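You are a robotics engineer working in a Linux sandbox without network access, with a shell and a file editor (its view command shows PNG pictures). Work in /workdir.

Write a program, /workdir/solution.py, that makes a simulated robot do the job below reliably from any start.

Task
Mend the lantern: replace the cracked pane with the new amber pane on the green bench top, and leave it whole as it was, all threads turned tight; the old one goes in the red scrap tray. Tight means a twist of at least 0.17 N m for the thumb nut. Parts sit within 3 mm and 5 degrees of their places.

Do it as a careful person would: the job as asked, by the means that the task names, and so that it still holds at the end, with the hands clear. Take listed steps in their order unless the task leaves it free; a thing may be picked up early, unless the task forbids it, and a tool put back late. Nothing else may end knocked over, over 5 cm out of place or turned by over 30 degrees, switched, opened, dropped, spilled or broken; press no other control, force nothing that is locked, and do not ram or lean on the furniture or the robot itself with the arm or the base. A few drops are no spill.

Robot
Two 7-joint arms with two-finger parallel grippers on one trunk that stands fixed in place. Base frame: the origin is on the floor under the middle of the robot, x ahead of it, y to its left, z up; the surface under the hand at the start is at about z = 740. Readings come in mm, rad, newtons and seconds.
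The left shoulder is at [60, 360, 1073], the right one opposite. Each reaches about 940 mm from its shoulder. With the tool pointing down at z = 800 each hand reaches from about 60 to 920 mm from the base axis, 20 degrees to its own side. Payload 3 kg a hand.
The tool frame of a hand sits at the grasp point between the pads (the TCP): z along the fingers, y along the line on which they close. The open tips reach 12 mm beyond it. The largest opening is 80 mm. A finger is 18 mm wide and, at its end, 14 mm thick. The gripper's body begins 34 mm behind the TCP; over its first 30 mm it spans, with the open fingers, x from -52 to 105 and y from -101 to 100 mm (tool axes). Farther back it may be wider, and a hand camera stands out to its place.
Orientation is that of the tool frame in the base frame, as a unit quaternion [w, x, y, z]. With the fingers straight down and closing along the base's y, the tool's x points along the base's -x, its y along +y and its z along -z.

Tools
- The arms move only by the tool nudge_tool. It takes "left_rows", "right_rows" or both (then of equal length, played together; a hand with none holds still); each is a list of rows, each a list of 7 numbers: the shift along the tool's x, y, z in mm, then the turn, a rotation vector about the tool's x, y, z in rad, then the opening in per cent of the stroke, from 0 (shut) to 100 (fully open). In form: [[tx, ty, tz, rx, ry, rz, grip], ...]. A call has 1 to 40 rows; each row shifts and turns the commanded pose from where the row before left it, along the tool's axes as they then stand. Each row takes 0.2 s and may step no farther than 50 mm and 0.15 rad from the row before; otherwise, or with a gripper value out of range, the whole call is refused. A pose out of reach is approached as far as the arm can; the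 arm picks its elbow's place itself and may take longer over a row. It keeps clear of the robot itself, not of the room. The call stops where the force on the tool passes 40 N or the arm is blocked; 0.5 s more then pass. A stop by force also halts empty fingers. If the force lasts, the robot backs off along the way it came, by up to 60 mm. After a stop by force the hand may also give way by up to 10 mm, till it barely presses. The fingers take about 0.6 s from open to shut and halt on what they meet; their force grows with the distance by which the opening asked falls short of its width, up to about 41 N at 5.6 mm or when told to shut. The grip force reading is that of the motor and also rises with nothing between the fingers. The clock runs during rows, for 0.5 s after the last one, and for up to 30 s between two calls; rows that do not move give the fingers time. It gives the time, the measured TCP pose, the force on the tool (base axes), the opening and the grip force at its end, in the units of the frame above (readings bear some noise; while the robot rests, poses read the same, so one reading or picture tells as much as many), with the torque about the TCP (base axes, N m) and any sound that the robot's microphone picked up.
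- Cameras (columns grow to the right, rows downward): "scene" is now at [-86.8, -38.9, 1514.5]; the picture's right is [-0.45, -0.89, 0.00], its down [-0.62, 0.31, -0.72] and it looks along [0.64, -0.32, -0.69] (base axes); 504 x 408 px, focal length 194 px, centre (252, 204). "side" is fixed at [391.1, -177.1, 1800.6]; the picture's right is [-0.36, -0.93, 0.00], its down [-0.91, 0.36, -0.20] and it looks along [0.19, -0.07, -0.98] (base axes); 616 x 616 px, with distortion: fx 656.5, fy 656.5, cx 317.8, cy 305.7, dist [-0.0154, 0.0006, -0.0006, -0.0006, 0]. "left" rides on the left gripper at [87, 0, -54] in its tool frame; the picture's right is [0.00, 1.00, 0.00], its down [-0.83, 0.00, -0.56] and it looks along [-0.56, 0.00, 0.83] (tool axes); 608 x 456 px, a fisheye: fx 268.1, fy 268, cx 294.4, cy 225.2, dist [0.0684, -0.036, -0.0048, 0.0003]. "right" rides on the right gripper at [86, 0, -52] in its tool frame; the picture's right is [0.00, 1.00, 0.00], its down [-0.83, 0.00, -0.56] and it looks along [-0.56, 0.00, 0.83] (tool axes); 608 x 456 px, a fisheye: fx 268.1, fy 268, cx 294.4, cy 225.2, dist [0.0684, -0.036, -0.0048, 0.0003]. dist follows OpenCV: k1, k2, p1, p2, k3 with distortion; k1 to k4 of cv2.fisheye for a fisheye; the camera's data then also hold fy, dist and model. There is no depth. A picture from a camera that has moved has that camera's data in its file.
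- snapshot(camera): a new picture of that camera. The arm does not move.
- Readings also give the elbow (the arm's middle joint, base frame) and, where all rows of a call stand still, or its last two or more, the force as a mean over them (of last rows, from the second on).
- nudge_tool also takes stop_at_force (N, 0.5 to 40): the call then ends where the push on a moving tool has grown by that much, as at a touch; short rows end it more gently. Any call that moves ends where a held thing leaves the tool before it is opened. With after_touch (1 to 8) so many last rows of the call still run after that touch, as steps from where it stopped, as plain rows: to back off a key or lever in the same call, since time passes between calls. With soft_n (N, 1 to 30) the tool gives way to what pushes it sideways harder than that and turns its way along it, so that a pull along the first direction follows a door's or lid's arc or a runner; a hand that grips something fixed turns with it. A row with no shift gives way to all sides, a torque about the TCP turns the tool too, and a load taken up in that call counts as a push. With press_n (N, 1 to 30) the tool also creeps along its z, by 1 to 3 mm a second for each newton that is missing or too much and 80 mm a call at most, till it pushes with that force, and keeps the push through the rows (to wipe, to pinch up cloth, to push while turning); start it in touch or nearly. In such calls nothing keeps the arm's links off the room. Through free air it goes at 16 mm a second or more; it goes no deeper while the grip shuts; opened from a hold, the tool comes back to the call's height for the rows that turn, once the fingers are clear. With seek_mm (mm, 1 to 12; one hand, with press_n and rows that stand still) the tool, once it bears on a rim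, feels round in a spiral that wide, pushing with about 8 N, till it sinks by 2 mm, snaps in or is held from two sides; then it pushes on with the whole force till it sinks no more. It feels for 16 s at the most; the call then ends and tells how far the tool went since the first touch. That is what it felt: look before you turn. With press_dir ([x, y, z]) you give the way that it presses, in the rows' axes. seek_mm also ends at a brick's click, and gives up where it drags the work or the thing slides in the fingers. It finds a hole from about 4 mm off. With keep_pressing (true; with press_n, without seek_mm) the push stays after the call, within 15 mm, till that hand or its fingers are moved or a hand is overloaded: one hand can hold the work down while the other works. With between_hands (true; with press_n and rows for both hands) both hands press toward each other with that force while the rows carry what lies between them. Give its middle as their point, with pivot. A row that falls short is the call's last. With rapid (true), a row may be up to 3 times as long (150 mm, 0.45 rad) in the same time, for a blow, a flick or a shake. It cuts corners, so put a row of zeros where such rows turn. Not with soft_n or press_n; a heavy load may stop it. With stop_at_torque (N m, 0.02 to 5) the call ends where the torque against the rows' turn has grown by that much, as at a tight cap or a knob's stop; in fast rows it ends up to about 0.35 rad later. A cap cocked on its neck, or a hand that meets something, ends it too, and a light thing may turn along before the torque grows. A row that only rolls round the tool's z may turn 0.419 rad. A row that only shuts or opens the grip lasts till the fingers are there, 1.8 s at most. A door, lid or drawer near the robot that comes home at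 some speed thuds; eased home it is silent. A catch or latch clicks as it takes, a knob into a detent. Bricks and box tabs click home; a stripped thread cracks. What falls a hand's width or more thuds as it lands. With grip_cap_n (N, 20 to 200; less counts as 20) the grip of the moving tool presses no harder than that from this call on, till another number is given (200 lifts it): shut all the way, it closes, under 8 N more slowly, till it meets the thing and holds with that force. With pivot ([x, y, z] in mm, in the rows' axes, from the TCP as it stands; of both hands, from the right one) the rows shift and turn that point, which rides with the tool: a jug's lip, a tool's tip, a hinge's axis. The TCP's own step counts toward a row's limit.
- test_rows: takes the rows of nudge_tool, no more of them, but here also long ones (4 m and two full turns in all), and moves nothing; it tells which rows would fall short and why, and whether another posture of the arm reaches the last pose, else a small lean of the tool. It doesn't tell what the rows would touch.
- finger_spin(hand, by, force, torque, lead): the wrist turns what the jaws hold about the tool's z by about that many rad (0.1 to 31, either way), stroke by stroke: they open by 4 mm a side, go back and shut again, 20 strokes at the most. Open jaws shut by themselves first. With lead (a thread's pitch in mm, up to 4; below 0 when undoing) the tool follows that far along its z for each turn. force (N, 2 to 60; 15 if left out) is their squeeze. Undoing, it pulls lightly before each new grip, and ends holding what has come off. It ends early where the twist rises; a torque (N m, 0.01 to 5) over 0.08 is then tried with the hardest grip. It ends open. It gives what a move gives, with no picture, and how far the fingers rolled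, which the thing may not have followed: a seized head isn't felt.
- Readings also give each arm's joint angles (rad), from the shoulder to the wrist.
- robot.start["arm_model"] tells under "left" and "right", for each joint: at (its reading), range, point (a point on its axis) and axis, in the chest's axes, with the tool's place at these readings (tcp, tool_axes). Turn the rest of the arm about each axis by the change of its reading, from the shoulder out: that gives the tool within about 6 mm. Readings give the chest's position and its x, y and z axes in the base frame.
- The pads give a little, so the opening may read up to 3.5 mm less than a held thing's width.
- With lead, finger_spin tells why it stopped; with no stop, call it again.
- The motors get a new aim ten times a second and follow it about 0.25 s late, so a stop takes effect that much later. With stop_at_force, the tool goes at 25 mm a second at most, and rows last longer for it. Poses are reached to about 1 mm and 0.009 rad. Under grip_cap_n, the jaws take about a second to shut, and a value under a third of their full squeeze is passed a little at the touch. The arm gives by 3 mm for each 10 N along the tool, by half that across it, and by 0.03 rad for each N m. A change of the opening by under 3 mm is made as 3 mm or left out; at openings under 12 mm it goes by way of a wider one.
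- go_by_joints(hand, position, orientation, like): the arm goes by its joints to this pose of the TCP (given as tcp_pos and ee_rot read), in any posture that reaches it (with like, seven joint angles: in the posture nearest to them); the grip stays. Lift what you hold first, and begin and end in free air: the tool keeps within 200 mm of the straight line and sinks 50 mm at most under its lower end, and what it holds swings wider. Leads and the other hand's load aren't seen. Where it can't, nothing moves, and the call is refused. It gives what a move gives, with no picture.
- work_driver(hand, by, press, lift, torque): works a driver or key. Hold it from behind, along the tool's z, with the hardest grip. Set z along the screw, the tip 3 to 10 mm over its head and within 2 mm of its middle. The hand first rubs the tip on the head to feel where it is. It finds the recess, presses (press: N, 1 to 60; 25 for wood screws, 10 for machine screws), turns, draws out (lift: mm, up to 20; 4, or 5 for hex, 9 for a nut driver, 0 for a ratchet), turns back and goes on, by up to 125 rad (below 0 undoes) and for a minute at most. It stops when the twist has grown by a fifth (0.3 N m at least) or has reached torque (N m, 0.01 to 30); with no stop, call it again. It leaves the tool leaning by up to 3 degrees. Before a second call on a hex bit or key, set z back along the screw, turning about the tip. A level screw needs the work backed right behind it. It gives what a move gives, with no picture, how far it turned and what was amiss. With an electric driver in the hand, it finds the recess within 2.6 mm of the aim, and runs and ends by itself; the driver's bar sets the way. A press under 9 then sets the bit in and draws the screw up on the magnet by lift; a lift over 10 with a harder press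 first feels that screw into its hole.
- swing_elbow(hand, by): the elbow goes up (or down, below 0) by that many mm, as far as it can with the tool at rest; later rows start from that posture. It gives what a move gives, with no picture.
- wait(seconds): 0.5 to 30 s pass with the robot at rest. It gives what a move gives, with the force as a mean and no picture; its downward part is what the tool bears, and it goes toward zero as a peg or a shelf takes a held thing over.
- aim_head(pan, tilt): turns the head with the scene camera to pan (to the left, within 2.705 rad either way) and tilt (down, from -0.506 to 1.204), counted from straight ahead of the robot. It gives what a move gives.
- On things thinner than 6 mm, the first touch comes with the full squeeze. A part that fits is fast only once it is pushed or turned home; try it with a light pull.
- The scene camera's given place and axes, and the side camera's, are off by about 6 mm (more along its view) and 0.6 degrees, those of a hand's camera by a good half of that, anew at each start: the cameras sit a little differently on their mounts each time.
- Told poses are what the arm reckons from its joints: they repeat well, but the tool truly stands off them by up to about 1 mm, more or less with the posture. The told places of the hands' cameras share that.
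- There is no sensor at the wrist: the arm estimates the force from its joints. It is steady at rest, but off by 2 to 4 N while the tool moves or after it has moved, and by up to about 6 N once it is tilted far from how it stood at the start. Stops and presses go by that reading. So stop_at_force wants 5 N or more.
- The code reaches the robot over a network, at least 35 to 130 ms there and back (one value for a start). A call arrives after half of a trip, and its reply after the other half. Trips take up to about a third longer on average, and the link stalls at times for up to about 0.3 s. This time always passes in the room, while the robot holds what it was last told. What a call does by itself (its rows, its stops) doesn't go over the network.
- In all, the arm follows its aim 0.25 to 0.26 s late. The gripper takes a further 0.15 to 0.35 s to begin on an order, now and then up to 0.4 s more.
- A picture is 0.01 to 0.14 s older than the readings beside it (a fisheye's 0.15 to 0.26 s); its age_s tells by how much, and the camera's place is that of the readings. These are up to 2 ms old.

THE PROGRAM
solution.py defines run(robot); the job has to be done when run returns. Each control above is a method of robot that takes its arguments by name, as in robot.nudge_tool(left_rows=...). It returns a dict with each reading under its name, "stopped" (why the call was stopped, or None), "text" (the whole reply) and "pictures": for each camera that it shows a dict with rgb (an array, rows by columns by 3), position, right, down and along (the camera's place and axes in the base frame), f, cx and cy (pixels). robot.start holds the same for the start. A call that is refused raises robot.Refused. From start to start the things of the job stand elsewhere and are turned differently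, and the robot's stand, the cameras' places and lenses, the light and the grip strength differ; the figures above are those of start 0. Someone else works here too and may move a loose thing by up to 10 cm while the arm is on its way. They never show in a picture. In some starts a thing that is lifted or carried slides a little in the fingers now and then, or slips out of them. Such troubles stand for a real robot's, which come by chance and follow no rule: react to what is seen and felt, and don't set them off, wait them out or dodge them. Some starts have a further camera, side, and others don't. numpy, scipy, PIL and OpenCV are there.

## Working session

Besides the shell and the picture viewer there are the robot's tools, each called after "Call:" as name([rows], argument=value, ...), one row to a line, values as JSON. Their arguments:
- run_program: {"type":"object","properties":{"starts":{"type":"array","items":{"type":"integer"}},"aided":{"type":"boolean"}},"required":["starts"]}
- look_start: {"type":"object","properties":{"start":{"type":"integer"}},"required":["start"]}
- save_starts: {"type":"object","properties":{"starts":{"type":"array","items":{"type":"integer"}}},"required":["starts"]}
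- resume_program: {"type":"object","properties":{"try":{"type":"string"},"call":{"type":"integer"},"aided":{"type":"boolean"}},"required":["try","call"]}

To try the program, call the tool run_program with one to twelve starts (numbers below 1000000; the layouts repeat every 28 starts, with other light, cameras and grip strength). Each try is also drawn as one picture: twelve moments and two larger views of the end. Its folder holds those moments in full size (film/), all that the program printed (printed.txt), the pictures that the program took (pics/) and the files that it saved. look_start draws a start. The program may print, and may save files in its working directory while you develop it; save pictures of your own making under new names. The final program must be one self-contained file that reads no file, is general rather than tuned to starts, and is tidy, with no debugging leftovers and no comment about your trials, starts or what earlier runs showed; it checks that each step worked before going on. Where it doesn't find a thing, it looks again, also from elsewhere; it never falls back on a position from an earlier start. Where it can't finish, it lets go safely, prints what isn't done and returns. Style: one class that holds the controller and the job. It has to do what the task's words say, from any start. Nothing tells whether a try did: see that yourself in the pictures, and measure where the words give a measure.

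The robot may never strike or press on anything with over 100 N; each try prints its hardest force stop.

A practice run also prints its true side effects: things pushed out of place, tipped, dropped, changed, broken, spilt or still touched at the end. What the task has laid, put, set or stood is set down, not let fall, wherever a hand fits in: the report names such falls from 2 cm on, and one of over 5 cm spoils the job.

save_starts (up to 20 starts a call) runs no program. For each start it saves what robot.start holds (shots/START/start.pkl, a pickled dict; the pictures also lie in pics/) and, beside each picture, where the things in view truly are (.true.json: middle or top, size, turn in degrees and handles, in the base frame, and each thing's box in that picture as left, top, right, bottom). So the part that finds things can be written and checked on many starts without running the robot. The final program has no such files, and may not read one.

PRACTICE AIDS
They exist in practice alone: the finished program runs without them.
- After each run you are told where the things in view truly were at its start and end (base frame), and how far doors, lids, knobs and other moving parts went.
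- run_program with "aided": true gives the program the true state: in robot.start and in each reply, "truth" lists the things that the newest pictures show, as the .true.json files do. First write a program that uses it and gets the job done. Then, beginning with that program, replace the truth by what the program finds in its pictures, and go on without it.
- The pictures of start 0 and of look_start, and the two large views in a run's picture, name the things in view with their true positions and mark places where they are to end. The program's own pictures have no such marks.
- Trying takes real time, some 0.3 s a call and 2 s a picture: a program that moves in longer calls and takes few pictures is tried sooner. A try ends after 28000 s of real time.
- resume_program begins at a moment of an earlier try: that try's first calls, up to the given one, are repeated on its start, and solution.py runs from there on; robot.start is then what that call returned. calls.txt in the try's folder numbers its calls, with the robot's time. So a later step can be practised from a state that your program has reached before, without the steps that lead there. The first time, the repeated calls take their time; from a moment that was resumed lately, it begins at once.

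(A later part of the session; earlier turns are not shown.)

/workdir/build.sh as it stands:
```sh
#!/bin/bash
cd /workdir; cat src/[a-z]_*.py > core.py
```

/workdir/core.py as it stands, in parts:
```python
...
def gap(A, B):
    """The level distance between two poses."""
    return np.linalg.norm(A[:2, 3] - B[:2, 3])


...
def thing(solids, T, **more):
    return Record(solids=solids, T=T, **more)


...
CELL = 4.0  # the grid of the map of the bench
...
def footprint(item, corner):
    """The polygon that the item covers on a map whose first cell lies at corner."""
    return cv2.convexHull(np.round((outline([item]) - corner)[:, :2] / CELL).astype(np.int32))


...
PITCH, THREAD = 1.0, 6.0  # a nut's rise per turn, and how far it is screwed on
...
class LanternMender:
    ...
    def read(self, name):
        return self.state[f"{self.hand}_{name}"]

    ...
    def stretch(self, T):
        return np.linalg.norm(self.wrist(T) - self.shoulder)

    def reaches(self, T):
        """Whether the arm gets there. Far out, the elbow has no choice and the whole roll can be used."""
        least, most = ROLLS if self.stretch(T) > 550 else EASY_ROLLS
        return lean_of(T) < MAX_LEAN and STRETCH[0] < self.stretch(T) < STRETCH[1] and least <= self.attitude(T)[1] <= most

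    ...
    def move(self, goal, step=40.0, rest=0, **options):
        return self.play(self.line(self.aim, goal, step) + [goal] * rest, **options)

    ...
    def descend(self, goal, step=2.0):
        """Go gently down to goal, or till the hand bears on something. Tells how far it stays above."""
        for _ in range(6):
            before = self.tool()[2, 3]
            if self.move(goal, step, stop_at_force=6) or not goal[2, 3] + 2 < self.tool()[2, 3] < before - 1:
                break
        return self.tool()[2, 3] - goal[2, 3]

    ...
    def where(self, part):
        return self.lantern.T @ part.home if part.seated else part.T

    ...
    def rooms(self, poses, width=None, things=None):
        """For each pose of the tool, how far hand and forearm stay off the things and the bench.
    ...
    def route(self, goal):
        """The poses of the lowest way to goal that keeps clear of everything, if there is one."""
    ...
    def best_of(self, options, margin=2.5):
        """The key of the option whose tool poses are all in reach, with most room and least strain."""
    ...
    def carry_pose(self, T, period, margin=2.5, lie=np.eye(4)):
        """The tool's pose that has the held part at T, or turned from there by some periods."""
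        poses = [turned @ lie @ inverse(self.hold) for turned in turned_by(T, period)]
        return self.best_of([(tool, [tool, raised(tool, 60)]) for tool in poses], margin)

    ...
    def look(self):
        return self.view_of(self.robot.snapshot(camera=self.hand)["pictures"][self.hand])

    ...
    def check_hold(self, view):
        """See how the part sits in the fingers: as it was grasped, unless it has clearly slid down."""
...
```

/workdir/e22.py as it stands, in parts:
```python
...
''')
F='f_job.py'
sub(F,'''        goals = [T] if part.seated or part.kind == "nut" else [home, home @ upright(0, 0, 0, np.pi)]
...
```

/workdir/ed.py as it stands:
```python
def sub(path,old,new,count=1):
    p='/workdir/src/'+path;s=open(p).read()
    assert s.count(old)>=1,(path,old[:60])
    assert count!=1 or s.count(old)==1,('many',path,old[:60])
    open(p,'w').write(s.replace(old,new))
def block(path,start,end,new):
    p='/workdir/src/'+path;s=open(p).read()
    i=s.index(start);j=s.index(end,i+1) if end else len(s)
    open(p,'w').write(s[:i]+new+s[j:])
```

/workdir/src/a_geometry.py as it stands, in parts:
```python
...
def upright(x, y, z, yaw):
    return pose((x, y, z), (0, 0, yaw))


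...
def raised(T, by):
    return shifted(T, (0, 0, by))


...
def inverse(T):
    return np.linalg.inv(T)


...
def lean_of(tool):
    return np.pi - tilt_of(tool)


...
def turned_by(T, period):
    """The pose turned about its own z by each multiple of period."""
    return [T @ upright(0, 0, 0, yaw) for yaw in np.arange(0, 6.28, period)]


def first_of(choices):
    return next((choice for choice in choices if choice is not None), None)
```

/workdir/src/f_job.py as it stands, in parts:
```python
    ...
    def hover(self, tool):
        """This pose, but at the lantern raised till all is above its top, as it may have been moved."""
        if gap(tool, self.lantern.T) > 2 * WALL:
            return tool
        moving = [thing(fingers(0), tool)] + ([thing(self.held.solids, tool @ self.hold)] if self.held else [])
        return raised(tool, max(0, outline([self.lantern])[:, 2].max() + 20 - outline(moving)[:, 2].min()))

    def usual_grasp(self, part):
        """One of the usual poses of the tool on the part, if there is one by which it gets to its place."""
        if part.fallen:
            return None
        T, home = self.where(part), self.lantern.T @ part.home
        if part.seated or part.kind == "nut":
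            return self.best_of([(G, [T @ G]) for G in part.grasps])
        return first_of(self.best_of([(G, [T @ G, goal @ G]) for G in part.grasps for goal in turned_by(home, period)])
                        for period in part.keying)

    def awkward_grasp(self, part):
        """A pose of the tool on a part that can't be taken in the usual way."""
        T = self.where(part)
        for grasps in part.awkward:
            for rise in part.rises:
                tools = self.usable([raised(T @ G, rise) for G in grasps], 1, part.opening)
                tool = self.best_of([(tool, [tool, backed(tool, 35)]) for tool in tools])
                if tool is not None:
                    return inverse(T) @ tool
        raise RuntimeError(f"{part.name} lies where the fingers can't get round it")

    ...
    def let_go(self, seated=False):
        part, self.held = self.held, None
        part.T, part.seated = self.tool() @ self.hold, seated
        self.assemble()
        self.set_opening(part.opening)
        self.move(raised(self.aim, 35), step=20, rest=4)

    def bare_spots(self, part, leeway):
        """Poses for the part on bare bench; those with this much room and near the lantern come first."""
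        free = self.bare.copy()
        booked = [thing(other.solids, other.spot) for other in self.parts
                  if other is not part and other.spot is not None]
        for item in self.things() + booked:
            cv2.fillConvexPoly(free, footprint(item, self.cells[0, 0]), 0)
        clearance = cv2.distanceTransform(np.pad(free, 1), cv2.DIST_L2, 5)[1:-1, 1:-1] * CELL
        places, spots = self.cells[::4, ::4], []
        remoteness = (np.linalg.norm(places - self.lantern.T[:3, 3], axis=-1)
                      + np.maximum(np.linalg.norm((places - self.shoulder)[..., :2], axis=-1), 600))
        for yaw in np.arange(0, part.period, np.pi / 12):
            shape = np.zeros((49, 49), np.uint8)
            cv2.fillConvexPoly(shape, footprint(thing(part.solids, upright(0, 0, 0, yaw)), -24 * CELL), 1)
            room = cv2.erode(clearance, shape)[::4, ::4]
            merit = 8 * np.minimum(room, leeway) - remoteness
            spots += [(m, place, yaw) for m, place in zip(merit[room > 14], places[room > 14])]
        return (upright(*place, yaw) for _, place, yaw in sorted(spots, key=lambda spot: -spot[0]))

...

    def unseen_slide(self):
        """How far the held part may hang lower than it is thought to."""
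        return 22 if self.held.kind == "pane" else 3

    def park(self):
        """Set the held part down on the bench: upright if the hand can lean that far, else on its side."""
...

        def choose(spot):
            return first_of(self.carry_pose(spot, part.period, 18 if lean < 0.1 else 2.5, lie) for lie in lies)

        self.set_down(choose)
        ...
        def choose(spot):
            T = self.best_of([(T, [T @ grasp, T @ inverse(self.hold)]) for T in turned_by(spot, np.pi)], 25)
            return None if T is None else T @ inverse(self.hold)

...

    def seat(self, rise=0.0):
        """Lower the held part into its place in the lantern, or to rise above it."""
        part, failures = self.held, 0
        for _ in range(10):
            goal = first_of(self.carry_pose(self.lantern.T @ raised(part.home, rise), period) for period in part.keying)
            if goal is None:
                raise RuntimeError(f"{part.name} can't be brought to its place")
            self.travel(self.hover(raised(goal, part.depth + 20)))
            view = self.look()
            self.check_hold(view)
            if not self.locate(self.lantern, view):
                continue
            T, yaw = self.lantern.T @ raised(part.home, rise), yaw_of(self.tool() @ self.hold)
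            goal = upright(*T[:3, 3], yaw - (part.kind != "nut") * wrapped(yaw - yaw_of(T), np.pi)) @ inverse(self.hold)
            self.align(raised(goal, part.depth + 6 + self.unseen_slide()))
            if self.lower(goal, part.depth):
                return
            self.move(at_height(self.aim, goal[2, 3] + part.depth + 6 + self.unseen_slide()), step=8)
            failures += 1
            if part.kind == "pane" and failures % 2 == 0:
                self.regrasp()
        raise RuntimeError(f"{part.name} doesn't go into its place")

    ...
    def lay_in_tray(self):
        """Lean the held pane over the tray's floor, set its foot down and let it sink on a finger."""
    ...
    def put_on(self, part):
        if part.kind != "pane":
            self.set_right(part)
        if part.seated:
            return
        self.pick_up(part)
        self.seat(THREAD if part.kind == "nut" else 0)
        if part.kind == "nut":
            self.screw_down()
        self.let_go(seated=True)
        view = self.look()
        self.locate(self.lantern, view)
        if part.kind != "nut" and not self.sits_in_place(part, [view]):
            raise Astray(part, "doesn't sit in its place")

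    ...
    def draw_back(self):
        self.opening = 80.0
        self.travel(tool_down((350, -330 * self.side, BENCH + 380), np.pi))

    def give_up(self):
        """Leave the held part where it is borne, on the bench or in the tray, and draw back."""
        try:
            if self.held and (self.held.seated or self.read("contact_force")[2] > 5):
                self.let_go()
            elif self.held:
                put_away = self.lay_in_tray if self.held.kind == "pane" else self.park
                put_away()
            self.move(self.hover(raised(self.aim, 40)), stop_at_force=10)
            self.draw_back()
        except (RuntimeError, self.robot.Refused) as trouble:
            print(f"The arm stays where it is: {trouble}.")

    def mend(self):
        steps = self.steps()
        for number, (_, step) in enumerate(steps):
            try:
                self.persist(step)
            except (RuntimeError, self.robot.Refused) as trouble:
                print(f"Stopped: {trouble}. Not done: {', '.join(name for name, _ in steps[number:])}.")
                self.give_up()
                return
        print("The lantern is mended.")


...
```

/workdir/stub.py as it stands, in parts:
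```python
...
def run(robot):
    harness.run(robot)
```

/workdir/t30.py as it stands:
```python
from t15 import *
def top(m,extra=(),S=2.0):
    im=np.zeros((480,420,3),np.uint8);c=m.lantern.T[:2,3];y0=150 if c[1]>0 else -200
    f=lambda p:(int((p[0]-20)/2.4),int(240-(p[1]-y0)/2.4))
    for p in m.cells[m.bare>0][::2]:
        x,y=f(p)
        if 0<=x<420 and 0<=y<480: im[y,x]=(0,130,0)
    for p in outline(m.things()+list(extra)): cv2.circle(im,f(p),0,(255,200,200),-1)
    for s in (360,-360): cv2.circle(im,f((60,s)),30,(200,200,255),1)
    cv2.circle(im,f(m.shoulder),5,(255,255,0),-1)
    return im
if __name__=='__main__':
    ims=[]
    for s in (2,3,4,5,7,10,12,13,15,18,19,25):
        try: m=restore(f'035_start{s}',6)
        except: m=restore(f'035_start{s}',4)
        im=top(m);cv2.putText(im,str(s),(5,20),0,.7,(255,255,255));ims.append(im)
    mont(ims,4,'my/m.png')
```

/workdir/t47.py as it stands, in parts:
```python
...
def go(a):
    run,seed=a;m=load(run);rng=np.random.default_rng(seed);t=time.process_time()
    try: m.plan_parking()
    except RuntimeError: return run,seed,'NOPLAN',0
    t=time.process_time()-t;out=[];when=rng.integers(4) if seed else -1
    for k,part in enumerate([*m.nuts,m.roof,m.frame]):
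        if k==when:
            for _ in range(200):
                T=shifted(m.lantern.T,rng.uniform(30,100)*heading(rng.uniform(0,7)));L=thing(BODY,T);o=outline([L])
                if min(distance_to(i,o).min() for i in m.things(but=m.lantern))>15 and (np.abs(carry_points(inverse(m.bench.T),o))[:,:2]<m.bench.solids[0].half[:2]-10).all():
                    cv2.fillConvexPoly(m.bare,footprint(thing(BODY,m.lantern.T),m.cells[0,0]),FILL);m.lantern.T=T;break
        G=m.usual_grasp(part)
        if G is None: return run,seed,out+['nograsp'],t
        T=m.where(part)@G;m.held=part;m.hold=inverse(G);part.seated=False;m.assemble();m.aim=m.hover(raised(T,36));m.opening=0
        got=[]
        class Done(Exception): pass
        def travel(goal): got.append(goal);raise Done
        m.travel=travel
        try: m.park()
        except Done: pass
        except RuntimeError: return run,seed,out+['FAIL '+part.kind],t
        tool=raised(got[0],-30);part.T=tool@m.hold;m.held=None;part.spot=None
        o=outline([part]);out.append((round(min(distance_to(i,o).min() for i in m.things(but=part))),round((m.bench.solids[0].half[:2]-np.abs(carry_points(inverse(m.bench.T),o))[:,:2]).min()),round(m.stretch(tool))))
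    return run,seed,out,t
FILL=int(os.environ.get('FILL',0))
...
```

```bash
cd /workdir && cp -r src src_055 && cat > e23.py <<'EOF'
from ed import *
F='f_job.py'
block(F,'    def usual_grasp(','    def awkward_grasp(','''    def usual_grasp(self, part):
        """One of the usual poses of the tool on the part, if there is one by which it gets to its next place."""
        if part.fallen:
            return None
        T = self.where(part)
        if part.seated or part.kind == "nut":
            wishes = [[T]] if part.spot is None else [turned_by(part.spot, part.period), [T]]
        else:
            wishes = [turned_by(self.lantern.T @ part.home, period) for period in part.keying]
        return first_of(self.best_of([(G, [T @ G, goal @ G]) for G in part.grasps for goal in goals]) for goals in wishes)

''')
block(F,'    def bare_spots(','    def unseen_slide(','''    def bookings(self, but):
        return [thing(part.solids, part.spot) for part in self.parts if part is not but and part.spot is not None]

    def bare_spots(self, part, least, ample):
        """Poses for the part with at least so much bare bench round it; those with ample room, and near, come first."""
        free = self.bare.copy()
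        for item in self.things() + self.bookings(but=part):
            cv2.fillConvexPoly(free, footprint(item, self.cells[0, 0]), 0)
        clearance = cv2.distanceTransform(np.pad(free, 1), cv2.DIST_L2, 5)[1:-1, 1:-1] * CELL
        places, spots = self.cells[::4, ::4], []
        remoteness = (np.linalg.norm(places - self.lantern.T[:3, 3], axis=-1)
                      + np.maximum(np.linalg.norm((places - self.shoulder)[..., :2], axis=-1), 600))
        for yaw in np.arange(0, part.period, np.pi / 12):
            shape = np.zeros((49, 49), np.uint8)
            cv2.fillConvexPoly(shape, footprint(thing(part.solids, upright(0, 0, 0, yaw)), -24 * CELL), 1)
            room = cv2.erode(clearance, shape)[::4, ::4]
            merit = 8 * np.minimum(room, ample) - remoteness
            spots += [(m, place, yaw) for m, place in zip(merit[room > least], places[room > least])]
        return (upright(*place, yaw) for _, place, yaw in sorted(spots, key=lambda spot: -spot[0]))

    def handy_spots(self, part):
        """Bare spots, some way apart, at which the hand has room and to which it gets with ease."""
        found, things = [], self.things() + self.bookings(but=part)
        for spot in self.bare_spots(part, self.leeway, self.leeway):
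            tools = [spot @ G for G in part.grasps if self.reaches(spot @ G) and self.stretch(spot @ G) < 700]
            if (tools and all(gap(spot, other) > 25 for other in found)
                    and any(room > 20 and self.route(raised(tool, 30))
                            for tool, room in zip(tools, self.rooms(tools, things=things)))):
                found.append(spot)
                yield spot

    def plan_parking(self):
        """Book places for the two big parts, as roomy as the bench allows, so that the nuts are put elsewhere."""
        for self.leeway in (34, 26, 20, 14, 6):
            for self.roof.spot in self.handy_spots(self.roof):
                self.frame.spot = first_of(self.handy_spots(self.frame))
                if self.frame.spot is not None:
                    return
        raise RuntimeError("there is no room on the bench for the lantern's parts")

    def set_down(self, choose):
        """Bring the held part down on the first bare spot for which choose gives a tool pose with enough room."""
        ample, tries = self.leeway + 2 if lean_of(self.hold) < 0.6 else 120, 0
        for room, spot in ((room, spot) for room in (14, 4) for spot in self.bare_spots(self.held, room, ample)):
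            goal = choose(spot, room + 4)
            if goal is None or self.route(raised(goal, 30)) is None:
                continue
            resting = goal @ self.hold
            self.travel(raised(goal, 30))
            self.check_hold(self.look())
            goal = resting @ inverse(self.hold)
            self.descend(raised(goal, 8), step=5)
            if self.descend(raised(goal, -4)) < 8 + self.unseen_slide():
                return
            self.move(raised(goal, 30))
            cv2.fillConvexPoly(self.bare, footprint(thing(self.held.solids, resting), self.cells[0, 0]), 0)
            tries += 1
            if tries == 4:
                break
        raise RuntimeError(f"there is no place to put {self.held.name}")

''')
sub(F,'''        def choose(spot):
            return first_of(self.carry_pose(spot, part.period, 18 if lean < 0.1 else 2.5, lie) for lie in lies)
''','''        def choose(spot, margin):
            return first_of(self.carry_pose(spot, part.period, margin if lean < 0.1 else 2.5, lie) for lie in lies)
''')
sub(F,'''        def choose(spot):
            T = self.best_of([(T, [T @ grasp, T @ inverse(self.hold)]) for T in turned_by(spot, np.pi)], 25)
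''','''        def choose(spot, margin):
            T = self.best_of([(T, [T @ grasp, T @ inverse(self.hold)]) for T in turned_by(spot, np.pi)], margin + 7)
''')
EOF
python e23.py && ./build.sh && sed -i "s/    try: m.plan_parking()/    if not all(n.seated for n in m.nuts): return run,seed,[(40,40,400)]*4,0\n    m.roof.spot=m.frame.spot=None\n    try: m.plan_parking()/; s/    return run,seed,out,t$/    return run,seed,out+[(m.leeway,)]*0,t/" t47.py && export OMP_NUM_THREADS=1 && time python t47.py [0] all
```

```text
053_start100 0 [(40, 40, 400), (40, 40, 400)] 0
053_start101 0 [(31, 143, 400), (33, 30, 280)] 9.2
053_start102 0 [(38, 68, 377), (47, 39, 276)] 1.9
053_start104 0 [(39, 92, 457), (20, 136, 392)] 1.4
053_start105 0 [(40, 40, 400), (40, 40, 400)] 0
053_start106 0 [(50, 60, 432), (43, 78, 569)] 1.2
053_start107 0 [(43, 109, 409), (46, 68, 599)] 0.7
053_start108 0 [(40, 112, 454), (45, 62, 323)] 0.6
053_start109 0 [(37, 159, 406), (38, 34, 377)] 0.7
053_start110 0 [(48, 41, 273), (37, 89, 322)] 3.5
053_start111 0 [(39, 37, 452), (42, 76, 623)] 0.4
054_start103 0 [(30, 24, 275), (40, 39, 688)] 1.2
054_start112 0 [(39, 65, 403), (49, 72, 639)] 0.6
054_start113 0 [(40, 59, 463), (33, 145, 576)] 0.6
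054_start114 0 [(52, 54, 460), (39, 68, 420)] 0.7
055_start115 0 [(49, 40, 448), (43, 68, 333)] 1.1
055_start116 0 [(28, 127, 361), (30, 28, 270)] 4.6
055_start117 0 [(32, 124, 375), (35, 27, 290)] 6.3
055_start118 0 [(43, 41, 390), (44, 97, 542)] 0.5
055_start119 0 [(42, 93, 497), (37, 101, 428)] 0.7
055_start120 0 [(36, 33, 276), (20, 170, 622)] 2.4
055_start121 0 [(40, 75, 430), (45, 41, 285)] 0.5
055_start122 0 [(36, 67, 302), (41, 34, 536)] 0.4
055_start123 0 [(35, 32, 396), (45, 103, 356)] 0.5
055_start124 0 [(49, 36, 278), (30, 133, 354)] 2.2
055_start125 0 [(41, 157, 385), (30, 24, 300)] 8.4
055_start126 0 [(52, 102, 483), (35, 88, 510)] 1.1
27 of 27 room pct [20.  22.4 31.5 37. ] max plan s 9.173217673
real	1m33.918s
user	3m4.789s
sys	0m0.117s
```

```bash
cd /workdir && export OMP_NUM_THREADS=1 && time python t47.py [1,2,3,4]
```

```text
108 of 108 room pct [15. 17. 30. 36.] max plan s 9.348526794
real	5m27.075s
user	10m44.842s
sys	0m0.135s
```

```bash
cd /workdir && python - <<'EOF'
import glob,re
n=0
for f in sorted(glob.glob('runs/*/log.txt')):
    t=open(f).read();step=None;full='== step 0' in t and '== step 5' in t;n+=full
    if 'FORCED' in t: continue
    for l in t.split('\n'):
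        if l.startswith('== step'): step=l.split()[2]
        if l.startswith('EXC') and ('lipped' in l): print(f.split('/')[1],step,l[4:60],end=' || ')
print();print(n)
EOF
```

```text
035_start10 6 Slipped('the new pane slipped out of the fingers') put_o || 035_start13 9 Slipped('a thumb nut slipped out of the fingers') put_on || 035_start19 6 Slipped('the new pane slipped out of the fingers') put_o || 035_start3 4 Slipped('the frame slipped out of the fingers') take_off || 053_start100 1 Astray('a thumb nut slipped out of the fingers') take_of || 053_start105 1 Astray('a thumb nut slipped out of the fingers') take_of || 055_start118 9 Astray('a thumb nut slipped out of the fingers') put_on  || 055_start123 9 Astray('a thumb nut slipped out of the fingers') put_on  || 
88
```

```bash
cd /workdir && cat > e24.py <<'EOF'
from ed import *
F='f_job.py'
block(F,'    def give_up(','    def mend(','''    def put_away(self):
        """Set the held part down on the bench or in the tray, or else bring it back to its place in the lantern."""
        try:
            if self.held.kind == "pane":
                self.lay_in_tray()
            else:
                self.park()
        except RuntimeError:
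            if self.held is None:
                return
            self.seat()
            self.let_go(seated=True)

    def give_up(self):
        """Let go of the held part where it is borne, and draw back."""
        try:
            if self.held and (self.held.seated or self.read("contact_force")[2] > 5):
                self.let_go()
            elif self.held:
                self.put_away()
            self.move(self.hover(raised(self.aim, 40)), stop_at_force=10)
            self.draw_back()
        except (RuntimeError, self.robot.Refused) as trouble:
            print(f"The arm stays where it is: {trouble}.")

''')
sub(F,'''    def seat(self, rise=0.0):
        """Lower the held part into its place in the lantern, or to rise above it."""
        part, failures = self.held, 0
''','''    def seat(self):
        """Lower the held part into its place in the lantern; a nut onto the start of its thread."""
        part, failures = self.held, 0
        home = raised(part.home, THREAD if part.kind == "nut" else 0)
''')
sub(F,'self.carry_pose(self.lantern.T @ raised(part.home, rise), period)','self.carry_pose(self.lantern.T @ home, period)')
sub(F,'T, yaw = self.lantern.T @ raised(part.home, rise), yaw_of','T, yaw = self.lantern.T @ home, yaw_of')
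sub(F,'self.seat(THREAD if part.kind == "nut" else 0)','self.seat()')
EOF
python e24.py && ./build.sh && python -c "import core"
```

```text
(no output)
```

Call:
run_program(starts=[124,127,128,129,130,131,132,133,134,135,136,138], aided=true)

```text
start 124: the program ran to its end; ended at 654 s after 308 calls; force stops 0; side effects: none; picture: runs/056_start124/film.png
truly, at the start (base frame, mm): white lantern middle [594.0, 235.0, 807.0], turned -45.0 degrees; amber pane middle [557.0, 272.0, 795.0], turned 45.0 degrees; amber pane middle [630.0, 198.0, 795.0], turned 45.0 degrees; amber pane middle [866.0, 81.0, 791.0], turned -45.0 degrees; lantern frame middle [594.0, 235.0, 847.0], turned -45.0 degrees; lantern roof middle [594.0, 235.0, 878.0], turned -45.0 degrees; thumb nut middle [520.0, 235.0, 871.0], turned -45.0 degrees; thumb nut middle [667.0, 235.0, 871.0], turned -45.0 degrees; cracked pane middle [557.0, 198.0, 795.0], turned -45.0 degrees; red scrap tray top [733.0, 30.0, 744.0], turned -41.0 degrees; leaflet middle [679.0, 485.0, 885.0], turned -59.0 degrees
truly, at the end (base frame, mm): white lantern middle [592.0, 233.0, 807.0], turned -47.0 degrees; amber pane middle [630.0, 268.0, 795.0], turned -47.0 degrees; amber pane middle [556.0, 271.0, 795.0], turned 43.0 degrees; amber pane middle [626.0, 194.0, 795.0], turned 43.0 degrees; amber pane middle [553.0, 197.0, 795.0], turned -47.0 degrees; lantern frame middle [591.0, 233.0, 847.0], turned -47.0 degrees; lantern roof middle [591.0, 233.0, 878.0], turned -47.0 degrees; thumb nut middle [518.0, 236.0, 871.0], turned 117.0 degrees; thumb nut middle [665.0, 230.0, 871.0], turned 139.0 degrees; cracked pane middle [729.0, 26.0, 746.0], turned -26.0 degrees;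 red scrap tray top [730.0, 26.0, 744.0], turned -41.0 degrees
The lantern is mended.

start 127: the program ran to its end; ended at 889 s after 519 calls; force stops 0; side effects: none; picture: runs/056_start127/film.png
truly, at the start (base frame, mm): white lantern middle [593.0, -220.0, 807.0], turned -61.0 degrees; amber pane middle [568.0, -175.0, 795.0], turned 29.0 degrees; amber pane middle [618.0, -266.0, 795.0], turned 29.0 degrees; amber pane middle [570.0, -605.0, 791.0], turned -90.0 degrees; lantern frame middle [593.0, -220.0, 847.0], turned -61.0 degrees; lantern roof middle [593.0, -220.0, 878.0], turned -61.0 degrees; thumb nut middle [522.0, -200.0, 871.0], turned -61.0 degrees; thumb nut middle [664.0, -240.0, 871.0], turned -61.0 degrees; cracked pane middle [547.0, -246.0, 795.0], turned -61.0 degrees; red scrap tray top [423.0, -524.0, 744.0], turned -47.0 degrees; red scrap tray middle [423.0, -524.0, 752.0], turned -47.0 degrees; leaflet middle [769.0, -150.0, 885.0], turned -90.0 degrees; light switch rocker middle [835.0, 150.0, 1193.0], turned to 7.0 degrees (shut -7.0, open 7.0)
truly, at the end (base frame, mm): white lantern middle [600.0, -209.0, 807.0], turned -66.0 degrees; amber pane middle [579.0, -161.0, 795.0], turned 24.0 degrees; amber pane middle [622.0, -256.0, 795.0], turned 24.0 degrees; amber pane middle [553.0, -230.0, 795.0], turned -66.0 degrees; lantern frame middle [601.0, -209.0, 847.0], turned -66.0 degrees; lantern roof middle [601.0, -209.0, 878.0], turned -66.0 degrees; thumb nut middle [532.0, -183.0, 871.0], turned -7.0 degrees; thumb nut middle [669.0, -235.0, 871.0], turned 130.0 degrees; cracked pane middle [419.0, -532.0, 746.0], turned -32.0 degrees; red scrap tray top [420.0, -529.0, 744.0], turned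 -47.0 degrees; red scrap tray middle [420.0, -529.0, 752.0], turned -47.0 degrees
truly, parts that move: light switch rocker turns from -7 (shut) to 7 (open) degrees: 7 at the start, 7 to 7 on the way, 7 at the end
The lantern is mended.

start 128: the program ran to its end; ended at 713 s after 384 calls; force stops 0; side effects: none; picture: runs/056_start128/film.png
truly, at the start (base frame, mm): white lantern middle [528.0, -316.0, 807.0], turned -106.0 degrees; amber pane middle [542.0, -266.0, 795.0], turned -16.0 degrees; amber pane middle [513.0, -366.0, 795.0], turned -16.0 degrees; amber pane middle [620.0, -505.0, 791.0], turned -90.0 degrees; lantern frame middle [528.0, -316.0, 847.0], turned -106.0 degrees; lantern roof middle [528.0, -316.0, 878.0], turned -106.0 degrees; thumb nut middle [492.0, -251.0, 871.0], turned -106.0 degrees; thumb nut middle [563.0, -381.0, 871.0], turned -106.0 degrees; cracked pane middle [478.0, -301.0, 795.0], turned -106.0 degrees; red scrap tray top [480.0, -520.0, 744.0], turned -90.0 degrees; red scrap tray middle [480.0, -520.0, 752.0], turned -90.0 degrees; leaflet middle [794.0, -144.0, 885.0], turned -91.0 degrees
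truly, at the end (base frame, mm): white lantern middle [527.0, -318.0, 807.0], turned -105.0 degrees; amber pane middle [541.0, -268.0, 795.0], turned -15.0 degrees; amber pane middle [477.0, -305.0, 795.0], turned 74.0 degrees; lantern frame middle [527.0, -318.0, 847.0], turned -106.0 degrees; lantern roof middle [527.0, -318.0, 878.0], turned -106.0 degrees; thumb nut middle [490.0, -254.0, 871.0], turned -116.0 degrees; thumb nut middle [563.0, -382.0, 871.0], turned -103.0 degrees; cracked pane middle [479.0, -525.0, 746.0], turned 165.0 degrees; red scrap tray top [480.0, -520.0, 744.0], turned -90.0 degrees; red scrap tray middle [480.0, -520.0, 752.0], turned -90.0 degrees
The lantern is mended.

start 129: the program ran to its end; ended at 1018 s after 557 calls; force stops 0; side effects: none; picture: runs/056_start129/film.png
truly, at the start (base frame, mm): white lantern middle [658.0, 233.0, 807.0], turned 29.0 degrees; amber pane middle [633.0, 278.0, 795.0], turned 29.0 degrees; amber pane middle [612.0, 208.0, 795.0], turned 119.0 degrees; amber pane middle [703.0, 258.0, 795.0], turned 119.0 degrees; amber pane middle [866.0, 81.0, 791.0], turned -45.0 degrees; lantern frame middle [658.0, 233.0, 847.0], turned 29.0 degrees; lantern roof middle [658.0, 233.0, 878.0], turned 29.0 degrees; thumb nut middle [637.0, 162.0, 871.0], turned 29.0 degrees; thumb nut middle [678.0, 303.0, 871.0], turned 29.0 degrees; cracked pane middle [683.0, 187.0, 795.0], turned 29.0 degrees; red scrap tray top [768.0, 6.0, 744.0], turned -135.0 degrees; leaflet middle [643.0, 506.0, 885.0], turned -43.0 degrees
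truly, at the end (base frame, mm): white lantern middle [658.0, 233.0, 807.0], turned 30.0 degrees; amber pane middle [613.0, 207.0, 795.0], turned 120.0 degrees; amber pane middle [703.0, 259.0, 795.0], turned 120.0 degrees; amber pane middle [684.0, 188.0, 795.0], turned 30.0 degrees; lantern frame middle [658.0, 232.0, 847.0], turned 31.0 degrees; lantern roof middle [658.0, 232.0, 878.0], turned 30.0 degrees; thumb nut middle [640.0, 162.0, 871.0], turned 96.0 degrees; thumb nut middle [677.0, 304.0, 871.0], turned -160.0 degrees; cracked pane middle [774.0, 10.0, 746.0], turned -45.0 degrees; red scrap tray top [768.0, 6.0, 744.0], turned -135.0 degrees; leaflet middle [643.0, 506.0, 885.0], turned -43.0 degrees
The lantern is mended.

start 130: the program ran to its end; ended at 830 s after 464 calls; force stops 0; side effects: none; picture: runs/056_start130/film.png
truly, at the start (base frame, mm): white lantern middle [634.0, 257.0, 807.0], turned -36.0 degrees; amber pane middle [592.0, 288.0, 795.0], turned 54.0 degrees; amber pane middle [902.0, -25.0, 791.0], turned -45.0 degrees; lantern frame middle [634.0, 257.0, 847.0], turned -36.0 degrees; lantern roof middle [634.0, 257.0, 878.0], turned -36.0 degrees; thumb nut middle [561.0, 246.0, 871.0], turned -36.0 degrees; thumb nut middle [707.0, 268.0, 871.0], turned -36.0 degrees; cracked pane middle [603.0, 215.0, 795.0], turned -36.0 degrees; red scrap tray top [711.0, 24.0, 744.0], turned 119.0 degrees; leaflet middle [748.0, 407.0, 885.0], turned -42.0 degrees; red scrap tray middle [711.0, 24.0, 752.0], turned 119.0 degrees
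truly, at the end (base frame, mm): white lantern middle [633.0, 256.0, 807.0], turned -39.0 degrees; amber pane middle [593.0, 289.0, 795.0], turned 51.0 degrees; amber pane middle [601.0, 216.0, 795.0], turned -39.0 degrees; lantern frame middle [633.0, 256.0, 847.0], turned -38.0 degrees; lantern roof middle [633.0, 257.0, 878.0], turned -38.0 degrees; thumb nut middle [560.0, 248.0, 871.0], turned 80.0 degrees; thumb nut middle [706.0, 264.0, 871.0], turned 91.0 degrees; cracked pane middle [706.0, 20.0, 746.0], turned -46.0 degrees; red scrap tray top [707.0, 21.0, 744.0], turned 119.0 degrees
The lantern is mended.

start 131: the program ran to its end; ended at 783 s after 408 calls; force stops 0; side effects: none; picture: runs/056_start131/film.png
truly, at the start (base frame, mm): white lantern middle [517.0, 338.0, 807.0], turned -55.0 degrees; amber pane middle [559.0, 368.0, 795.0], turned -55.0 degrees; amber pane middle [487.0, 381.0, 795.0], turned 35.0 degrees; amber pane middle [546.0, 296.0, 795.0], turned 35.0 degrees; amber pane middle [866.0, 81.0, 791.0], turned -45.0 degrees; lantern frame middle [517.0, 338.0, 847.0], turned -55.0 degrees; lantern roof middle [517.0, 338.0, 878.0], turned -55.0 degrees; thumb nut middle [444.0, 351.0, 871.0], turned -55.0 degrees; thumb nut middle [589.0, 325.0, 871.0], turned -55.0 degrees; cracked pane middle [474.0, 309.0, 795.0], turned -55.0 degrees; red scrap tray top [660.0, 128.0, 744.0], turned 149.0 degrees; red scrap tray middle [660.0, 128.0, 752.0], turned 149.0 degrees; leaflet middle [707.0, 478.0, 885.0], turned -37.0 degrees; light switch rocker middle [520.0, 803.0, 1193.0], turned to 7.0 degrees (shut -7.0, open 7.0)
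truly, at the end (base frame, mm): white lantern middle [515.0, 338.0, 807.0], turned -56.0 degrees; amber pane middle [558.0, 367.0, 795.0], turned -56.0 degrees; amber pane middle [544.0, 295.0, 795.0], turned 34.0 degrees; amber pane middle [472.0, 309.0, 795.0], turned -56.0 degrees; lantern frame middle [515.0, 338.0, 847.0], turned -56.0 degrees; lantern roof middle [515.0, 338.0, 878.0], turned -56.0 degrees; thumb nut middle [443.0, 352.0, 871.0], turned 63.0 degrees; thumb nut middle [587.0, 324.0, 871.0], turned 66.0 degrees; cracked pane middle [658.0, 120.0, 746.0], turned -16.0 degrees; red scrap tray top [659.0, 124.0, 744.0], turned 149.0 degrees
truly, parts that move: light switch rocker turns from -7 (shut) to 7 (open) degrees: 7 at the start, 7 to 7 on the way, 7 at the end
The lantern is mended.

start 132: the program ran to its end; ended at 748 s after 414 calls; force stops 0; side effects: none; picture: runs/056_start132/film.png
truly, at the start (base frame, mm): white lantern middle [480.0, -256.0, 807.0], turned -119.0 degrees; amber pane middle [505.0, -211.0, 795.0], turned -29.0 degrees; amber pane middle [455.0, -302.0, 795.0], turned -29.0 degrees; amber pane middle [570.0, -605.0, 791.0], turned -90.0 degrees; lantern frame middle [480.0, -256.0, 847.0], turned -119.0 degrees; lantern roof middle [480.0, -256.0, 878.0], turned -119.0 degrees; thumb nut middle [459.0, -186.0, 871.0], turned -119.0 degrees; thumb nut middle [500.0, -327.0, 871.0], turned -119.0 degrees; cracked pane middle [434.0, -231.0, 795.0], turned -119.0 degrees; red scrap tray top [430.0, -620.0, 744.0], turned -90.0 degrees; leaflet middle [667.0, -238.0, 885.0], turned -93.0 degrees; red scrap tray middle [430.0, -620.0, 752.0], turned -90.0 degrees
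truly, at the end (base frame, mm): white lantern middle [479.0, -254.0, 807.0], turned -120.0 degrees; amber pane middle [505.0, -209.0, 795.0], turned -30.0 degrees; amber pane middle [452.0, -299.0, 795.0], turned -30.0 degrees; amber pane middle [434.0, -227.0, 795.0], turned 60.0 degrees; lantern frame middle [478.0, -254.0, 847.0], turned -121.0 degrees; lantern roof middle [478.0, -253.0, 878.0], turned -121.0 degrees; thumb nut middle [460.0, -183.0, 871.0], turned -56.0 degrees; thumb nut middle [497.0, -325.0, 871.0], turned -154.0 degrees; cracked pane middle [432.0, -620.0, 746.0], turned 165.0 degrees; red scrap tray top [430.0, -620.0, 744.0], turned -90.0 degrees; leaflet middle [667.0, -238.0, 885.0], turned -93.0 degrees
The lantern is mended.

start 133: the program ran to its end; ended at 756 s after 421 calls; force stops 0; side effects: none; picture: runs/056_start133/film.png
truly, at the start (base frame, mm): white lantern middle [588.0, -133.0, 807.0], turned -29.0 degrees; amber pane middle [543.0, -108.0, 795.0], turned 61.0 degrees; amber pane middle [620.0, -505.0, 791.0], turned -90.0 degrees; lantern frame middle [588.0, -133.0, 847.0], turned -29.0 degrees; lantern roof middle [588.0, -133.0, 878.0], turned -29.0 degrees; thumb nut middle [518.0, -153.0, 871.0], turned -29.0 degrees; thumb nut middle [659.0, -114.0, 871.0], turned -29.0 degrees; cracked pane middle [563.0, -179.0, 795.0], turned -29.0 degrees; red scrap tray top [491.0, -456.0, 744.0], turned -126.0 degrees; red scrap tray middle [491.0, -456.0, 752.0], turned -126.0 degrees; leaflet middle [795.0, -50.0, 885.0], turned -95.0 degrees; light switch rocker middle [885.0, 250.0, 1193.0], turned to 7.0 degrees (shut -7.0, open 7.0)
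truly, at the end (base frame, mm): white lantern middle [589.0, -131.0, 807.0], turned -31.0 degrees; amber pane middle [544.0, -104.0, 795.0], turned 59.0 degrees; amber pane middle [562.0, -175.0, 795.0], turned -31.0 degrees; lantern frame middle [589.0, -131.0, 847.0], turned -31.0 degrees; lantern roof middle [589.0, -131.0, 878.0], turned -31.0 degrees; thumb nut middle [517.0, -148.0, 871.0], turned -1.0 degrees; thumb nut middle [660.0, -113.0, 871.0], turned 127.0 degrees; cracked pane middle [494.0, -450.0, 746.0], turned -21.0 degrees; red scrap tray top [491.0, -456.0, 744.0], turned -126.0 degrees; red scrap tray middle [491.0, -456.0, 752.0], turned -126.0 degrees
truly, parts that move: light switch rocker turns from -7 (shut) to 7 (open) degrees: 7 at the start, 7 to 7 on the way, 7 at the end
The lantern is mended.

start 134: the program ran to its end; ended at 688 s after 356 calls; force stops 0; side effects: none; picture: runs/056_start134/film.png
truly, at the start (base frame, mm): white lantern middle [440.0, -191.0, 807.0], turned -88.0 degrees; amber pane middle [438.0, -139.0, 795.0], turned 2.0 degrees; amber pane middle [441.0, -243.0, 795.0], turned 2.0 degrees; amber pane middle [570.0, -505.0, 791.0], turned -90.0 degrees; lantern frame middle [440.0, -191.0, 847.0], turned -88.0 degrees; lantern roof middle [440.0, -191.0, 878.0], turned -88.0 degrees; thumb nut middle [386.0, -141.0, 871.0], turned -88.0 degrees; thumb nut middle [493.0, -242.0, 871.0], turned -88.0 degrees; cracked pane middle [388.0, -193.0, 795.0], turned -88.0 degrees; red scrap tray top [448.0, -467.0, 744.0], turned -14.0 degrees; red scrap tray middle [448.0, -467.0, 752.0], turned -14.0 degrees; leaflet middle [703.0, -61.0, 885.0], turned -79.0 degrees
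truly, at the end (base frame, mm): white lantern middle [440.0, -190.0, 807.0], turned -98.0 degrees; amber pane middle [448.0, -138.0, 795.0], turned -8.0 degrees; amber pane middle [433.0, -242.0, 795.0], turned -8.0 degrees; amber pane middle [388.0, -183.0, 795.0], turned 81.0 degrees; lantern frame middle [440.0, -189.0, 847.0], turned -99.0 degrees; lantern roof middle [440.0, -190.0, 878.0], turned -99.0 degrees; thumb nut middle [396.0, -131.0, 871.0], turned -115.0 degrees; thumb nut middle [484.0, -249.0, 871.0], turned -92.0 degrees; cracked pane middle [451.0, -455.0, 746.0], turned 166.0 degrees; red scrap tray top [448.0, -467.0, 744.0], turned -14.0 degrees; red scrap tray middle [448.0, -467.0, 752.0], turned -14.0 degrees
The lantern is mended.

start 135: the program ran to its end; ended at 737 s after 374 calls; force stops 0; side effects: none; picture: runs/056_start135/film.png
truly, at the start (base frame, mm): white lantern middle [447.0, -340.0, 807.0], turned -122.0 degrees; amber pane middle [474.0, -296.0, 795.0], turned -32.0 degrees; amber pane middle [420.0, -385.0, 795.0], turned -32.0 degrees; amber pane middle [570.0, -555.0, 791.0], turned -90.0 degrees; lantern frame middle [447.0, -340.0, 847.0], turned -122.0 degrees; lantern roof middle [447.0, -340.0, 878.0], turned -122.0 degrees; thumb nut middle [430.0, -269.0, 871.0], turned -122.0 degrees; thumb nut middle [464.0, -412.0, 871.0], turned -122.0 degrees; cracked pane middle [403.0, -313.0, 795.0], turned -122.0 degrees; red scrap tray top [430.0, -570.0, 744.0], turned -90.0 degrees; red scrap tray middle [430.0, -570.0, 752.0], turned -90.0 degrees; leaflet middle [713.0, -162.0, 885.0], turned -99.0 degrees
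truly, at the end (base frame, mm): white lantern middle [447.0, -344.0, 807.0], turned -122.0 degrees; amber pane middle [475.0, -301.0, 795.0], turned -32.0 degrees; amber pane middle [404.0, -316.0, 795.0], turned 58.0 degrees; lantern frame middle [447.0, -344.0, 847.0], turned -123.0 degrees; lantern roof middle [447.0, -344.0, 878.0], turned -123.0 degrees; thumb nut middle [431.0, -272.0, 871.0], turned -149.0 degrees; thumb nut middle [463.0, -416.0, 871.0], turned -139.0 degrees; cracked pane middle [432.0, -565.0, 746.0], turned 165.0 degrees; red scrap tray top [430.0, -570.0, 744.0], turned -90.0 degrees
The lantern is mended.

start 136: the program ran to its end; ended at 770 s after 415 calls; force stops 0; side effects: none; picture: runs/056_start136/film.png
truly, at the start (base frame, mm): white lantern middle [707.0, 69.0, 807.0], turned -74.0 degrees; amber pane middle [693.0, 119.0, 795.0], turned 16.0 degrees; amber pane middle [722.0, 19.0, 795.0], turned 16.0 degrees; amber pane middle [902.0, -25.0, 791.0], turned -45.0 degrees; lantern frame middle [707.0, 69.0, 847.0], turned -74.0 degrees; lantern roof middle [707.0, 69.0, 878.0], turned -74.0 degrees; thumb nut middle [643.0, 105.0, 871.0], turned -74.0 degrees; thumb nut middle [772.0, 34.0, 871.0], turned -74.0 degrees; cracked pane middle [657.0, 55.0, 795.0], turned -74.0 degrees; red scrap tray top [813.0, -134.0, 744.0], turned -45.0 degrees; red scrap tray middle [813.0, -134.0, 752.0], turned -45.0 degrees; leaflet middle [741.0, 317.0, 885.0], turned -51.0 degrees
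truly, at the end (base frame, mm): white lantern middle [710.0, 72.0, 807.0], turned -78.0 degrees; amber pane middle [720.0, 21.0, 795.0], turned 12.0 degrees; amber pane middle [659.0, 61.0, 795.0], turned 102.0 degrees; lantern frame middle [710.0, 72.0, 847.0], turned -78.0 degrees; lantern roof middle [710.0, 72.0, 878.0], turned -78.0 degrees; thumb nut middle [649.0, 112.0, 871.0], turned 44.0 degrees; thumb nut middle [771.0, 31.0, 871.0], turned 132.0 degrees; cracked pane middle [813.0, -134.0, 746.0], turned -120.0 degrees; red scrap tray top [813.0, -134.0, 744.0], turned -45.0 degrees; light switch rocker middle [555.0, 697.0, 1193.0], turned to 7.0 degrees (shut -7.0, open 7.0)
truly, parts that move: light switch rocker turns from -7 (shut) to 7 (open) degrees: 7 at the start, 7 to 7 on the way, 7 at the end
The lantern is mended.

start 138: the program ran to its end; ended at 720 s after 403 calls; force stops 0; side effects: none; picture: runs/056_start138/film.png
truly, at the start (base frame, mm): white lantern middle [591.0, 123.0, 807.0], turned -80.0 degrees; amber pane middle [582.0, 175.0, 795.0], turned 10.0 degrees; amber pane middle [599.0, 72.0, 795.0], turned 10.0 degrees; amber pane middle [866.0, -60.0, 791.0], turned -45.0 degrees; lantern frame middle [591.0, 123.0, 847.0], turned -80.0 degrees; lantern roof middle [591.0, 123.0, 878.0], turned -80.0 degrees; thumb nut middle [531.0, 166.0, 871.0], turned -80.0 degrees; thumb nut middle [650.0, 81.0, 871.0], turned -80.0 degrees; cracked pane middle [539.0, 115.0, 795.0], turned -80.0 degrees; red scrap tray top [718.0, -108.0, 744.0], turned 179.0 degrees; leaflet middle [667.0, 392.0, 885.0], turned -49.0 degrees; red scrap tray middle [718.0, -108.0, 752.0], turned 179.0 degrees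; light switch rocker middle [520.0, 662.0, 1193.0], turned to 7.0 degrees (shut -7.0, open 7.0)
truly, at the end (base frame, mm): white lantern middle [592.0, 125.0, 807.0], turned -81.0 degrees; amber pane middle [600.0, 73.0, 795.0], turned 9.0 degrees; amber pane middle [540.0, 117.0, 795.0], turned -81.0 degrees; lantern frame middle [591.0, 125.0, 847.0], turned -81.0 degrees; lantern roof middle [591.0, 125.0, 878.0], turned -81.0 degrees; thumb nut middle [532.0, 168.0, 871.0], turned 32.0 degrees; thumb nut middle [651.0, 81.0, 871.0], turned 37.0 degrees; cracked pane middle [718.0, -104.0, 746.0], turned -16.0 degrees; red scrap tray top [719.0, -104.0, 744.0], turned 179.0 degrees; leaflet middle [667.0, 392.0, 885.0], turned -49.0 degrees
truly, parts that move: light switch rocker turns from -7 (shut) to 7 (open) degrees: 7 at the start, 7 to 7 on the way, 7 at the end
The lantern is mended.
```

```bash
cd /workdir && cat > sm2.py <<'EOF'
import subprocess,sys,re
o=subprocess.run(['python','sm.py',sys.argv[1],'60'],capture_output=True,text=True).stdout
for l in o.split('\n'):
    p=[x for x in l.split(' | ') if not re.match(r'(9|10)#\d+:off',x) and not re.match(r'[fr]0\.[6-9]|T0\.\d+ L',x)]
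    if l: print(' | '.join(p)[:int(sys.argv[2]) if len(sys.argv)>2 else 400])
EOF
python sm2.py 056; cat > tq.py <<'EOF'
import glob,re,sys,numpy as np
for f in sorted(sum([glob.glob(f'runs/{r}_*/log.txt') for r in sys.argv[1:]],[])):
    t=open(f).read();out=[]
    for s in (9,10):
        if f'== step {s} ' not in t: continue
        b=t[t.rindex(f'== step {s} '):];b=b[:b.index('> let_go')] if '> let_go' in b else b
        idle=[float(x) for x in re.findall(r"stop_at_torque': 0.4.*?Mz(\S+)",b)];i=np.median(idle or 0)
        p=[float(x)-i for x in re.findall(r"\{'press_n': 10\}.*?Mz(\S+)",b)]
        d=[float(x) for x in re.findall(r'< dragged (\S+)',b)]
        out.append(f"{len(p):2d} {'D' if d and d[-1]>.04 else 'S'} "+' '.join(f'{x*100:.0f}' for x in p[-5:]))
    print(f.split('/')[1][9:],*[f'{o:28s}' for o in out])
EOF
python tq.py 055 056
```

```text
start124 2#87:off [-3.1 -4.99 -0.2 ] tilt 0 0 | 2#90:off [-3.5 -4.69 0.6 ] tilt 0 0 | p0.57 | 9#225:seek 
start127 p0.74
start128 p0.79
start129 4#160:Astray('the frame slipped out of the fingers') take_off pick_up li | 4#177:frame z847 e1.0 t0/0 q1.63 S | p0.83 | 7#248:Astray('the frame slipped out of the fingers') put_on pick_up lift | f0.23 | 7#265:frame z747 e0.8 t0/0 q1.69 | 8#288:Astray('the roof slipped out of the fingers') put_on seat travel f | r0.19 | 8#305:roof z764 e0.5 t0/0 q1.59
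start130 T0.65 L0.65 | p0.66
start131 T0.25 L0.25 | p0.39 | 6#180:Astray("the new pane doesn't sit in its place") put_on | p0.82 | 6#197:pane z796 e268.4 t0/90 q1.02 S
start132 6#163:seek | p0.69
start133 p0.64 | 9#240:seek 
start134 p0.61
start135 4#118:Astray('the frame slipped out of the fingers') take_off park set_d | f0.15 | 4#135:frame z747 e1.0 t0/0 q1.82 | p0.84
start136 1#55:Astray('a thumb nut slipped out of the fingers') take_off pick_up | 1#68:nut z876 e1.1 t1/0 q1.64 | p0.45 | 8#220:off [ 1.1 -0.05 -3.54] tilt 1 0 | 9#241:seek 
start138 T0.60 L0.60 | p0.56
115 32 S 12 16 36 52 46          50 S 41 25 38 20 -5         
116 25 D 30 40 14 38 12          35 S 32 44 36 23 22         
117 46 S 40 34 28 6 26           31 D 38 36 40 20 30         
118  0 S                         35 S 48 53 45 22 31         
119 25 D 16 28 42 54 45          33 D 18 14 -8 30 36         
120 27 S 16 32 26 26 24          32 S 18 38 36 34 27         
121 41 S 58 39 41 29 23          36 S 24 28 26 29 8          
122 34 S 45 44 14 11 20           4 D -1 -9 1 11             
123  0 S                         38 D 3 -1 -10 9 28          
124
125 25 S 38 57 36 18 22          39 S 8 23 46 23 20          
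126 41 S -1 -4 28 37 51          38 S 28 34 32 3 25          
124 11 D -21 -12 -1 4 18          1 D 20                     
127 29 S 29 31 18 14 8           26 D 25 25 36 26 30         
128 30 S 11 6 37 43 26           30 S 60 37 57 29 23         
129 34 S 31 32 31 22 6           25 S 12 14 29 24 46         
130 27 S 34 36 36 18 29          25 S 27 37 32 27 18         
131 26 S 42 31 40 35 5           29 S 62 44 32 18 26         
132 34 S 26 22 10 30 40          44 S 32 21 12 12 26         
133 25 S 43 50 26 23 9           24 S 36 36 31 36 22         
134 29 D 46 60 32 36 22          20 D 32 38 34 52 32         
135 29 S 35 37 25 25 24          24 S 18 41 37 48 42         
136 27 S 6 39 34 28 7            37 S 36 35 35 29 25         
138 32 S 30 20 10 5 34           27 S 40 34 24 15 17         
```

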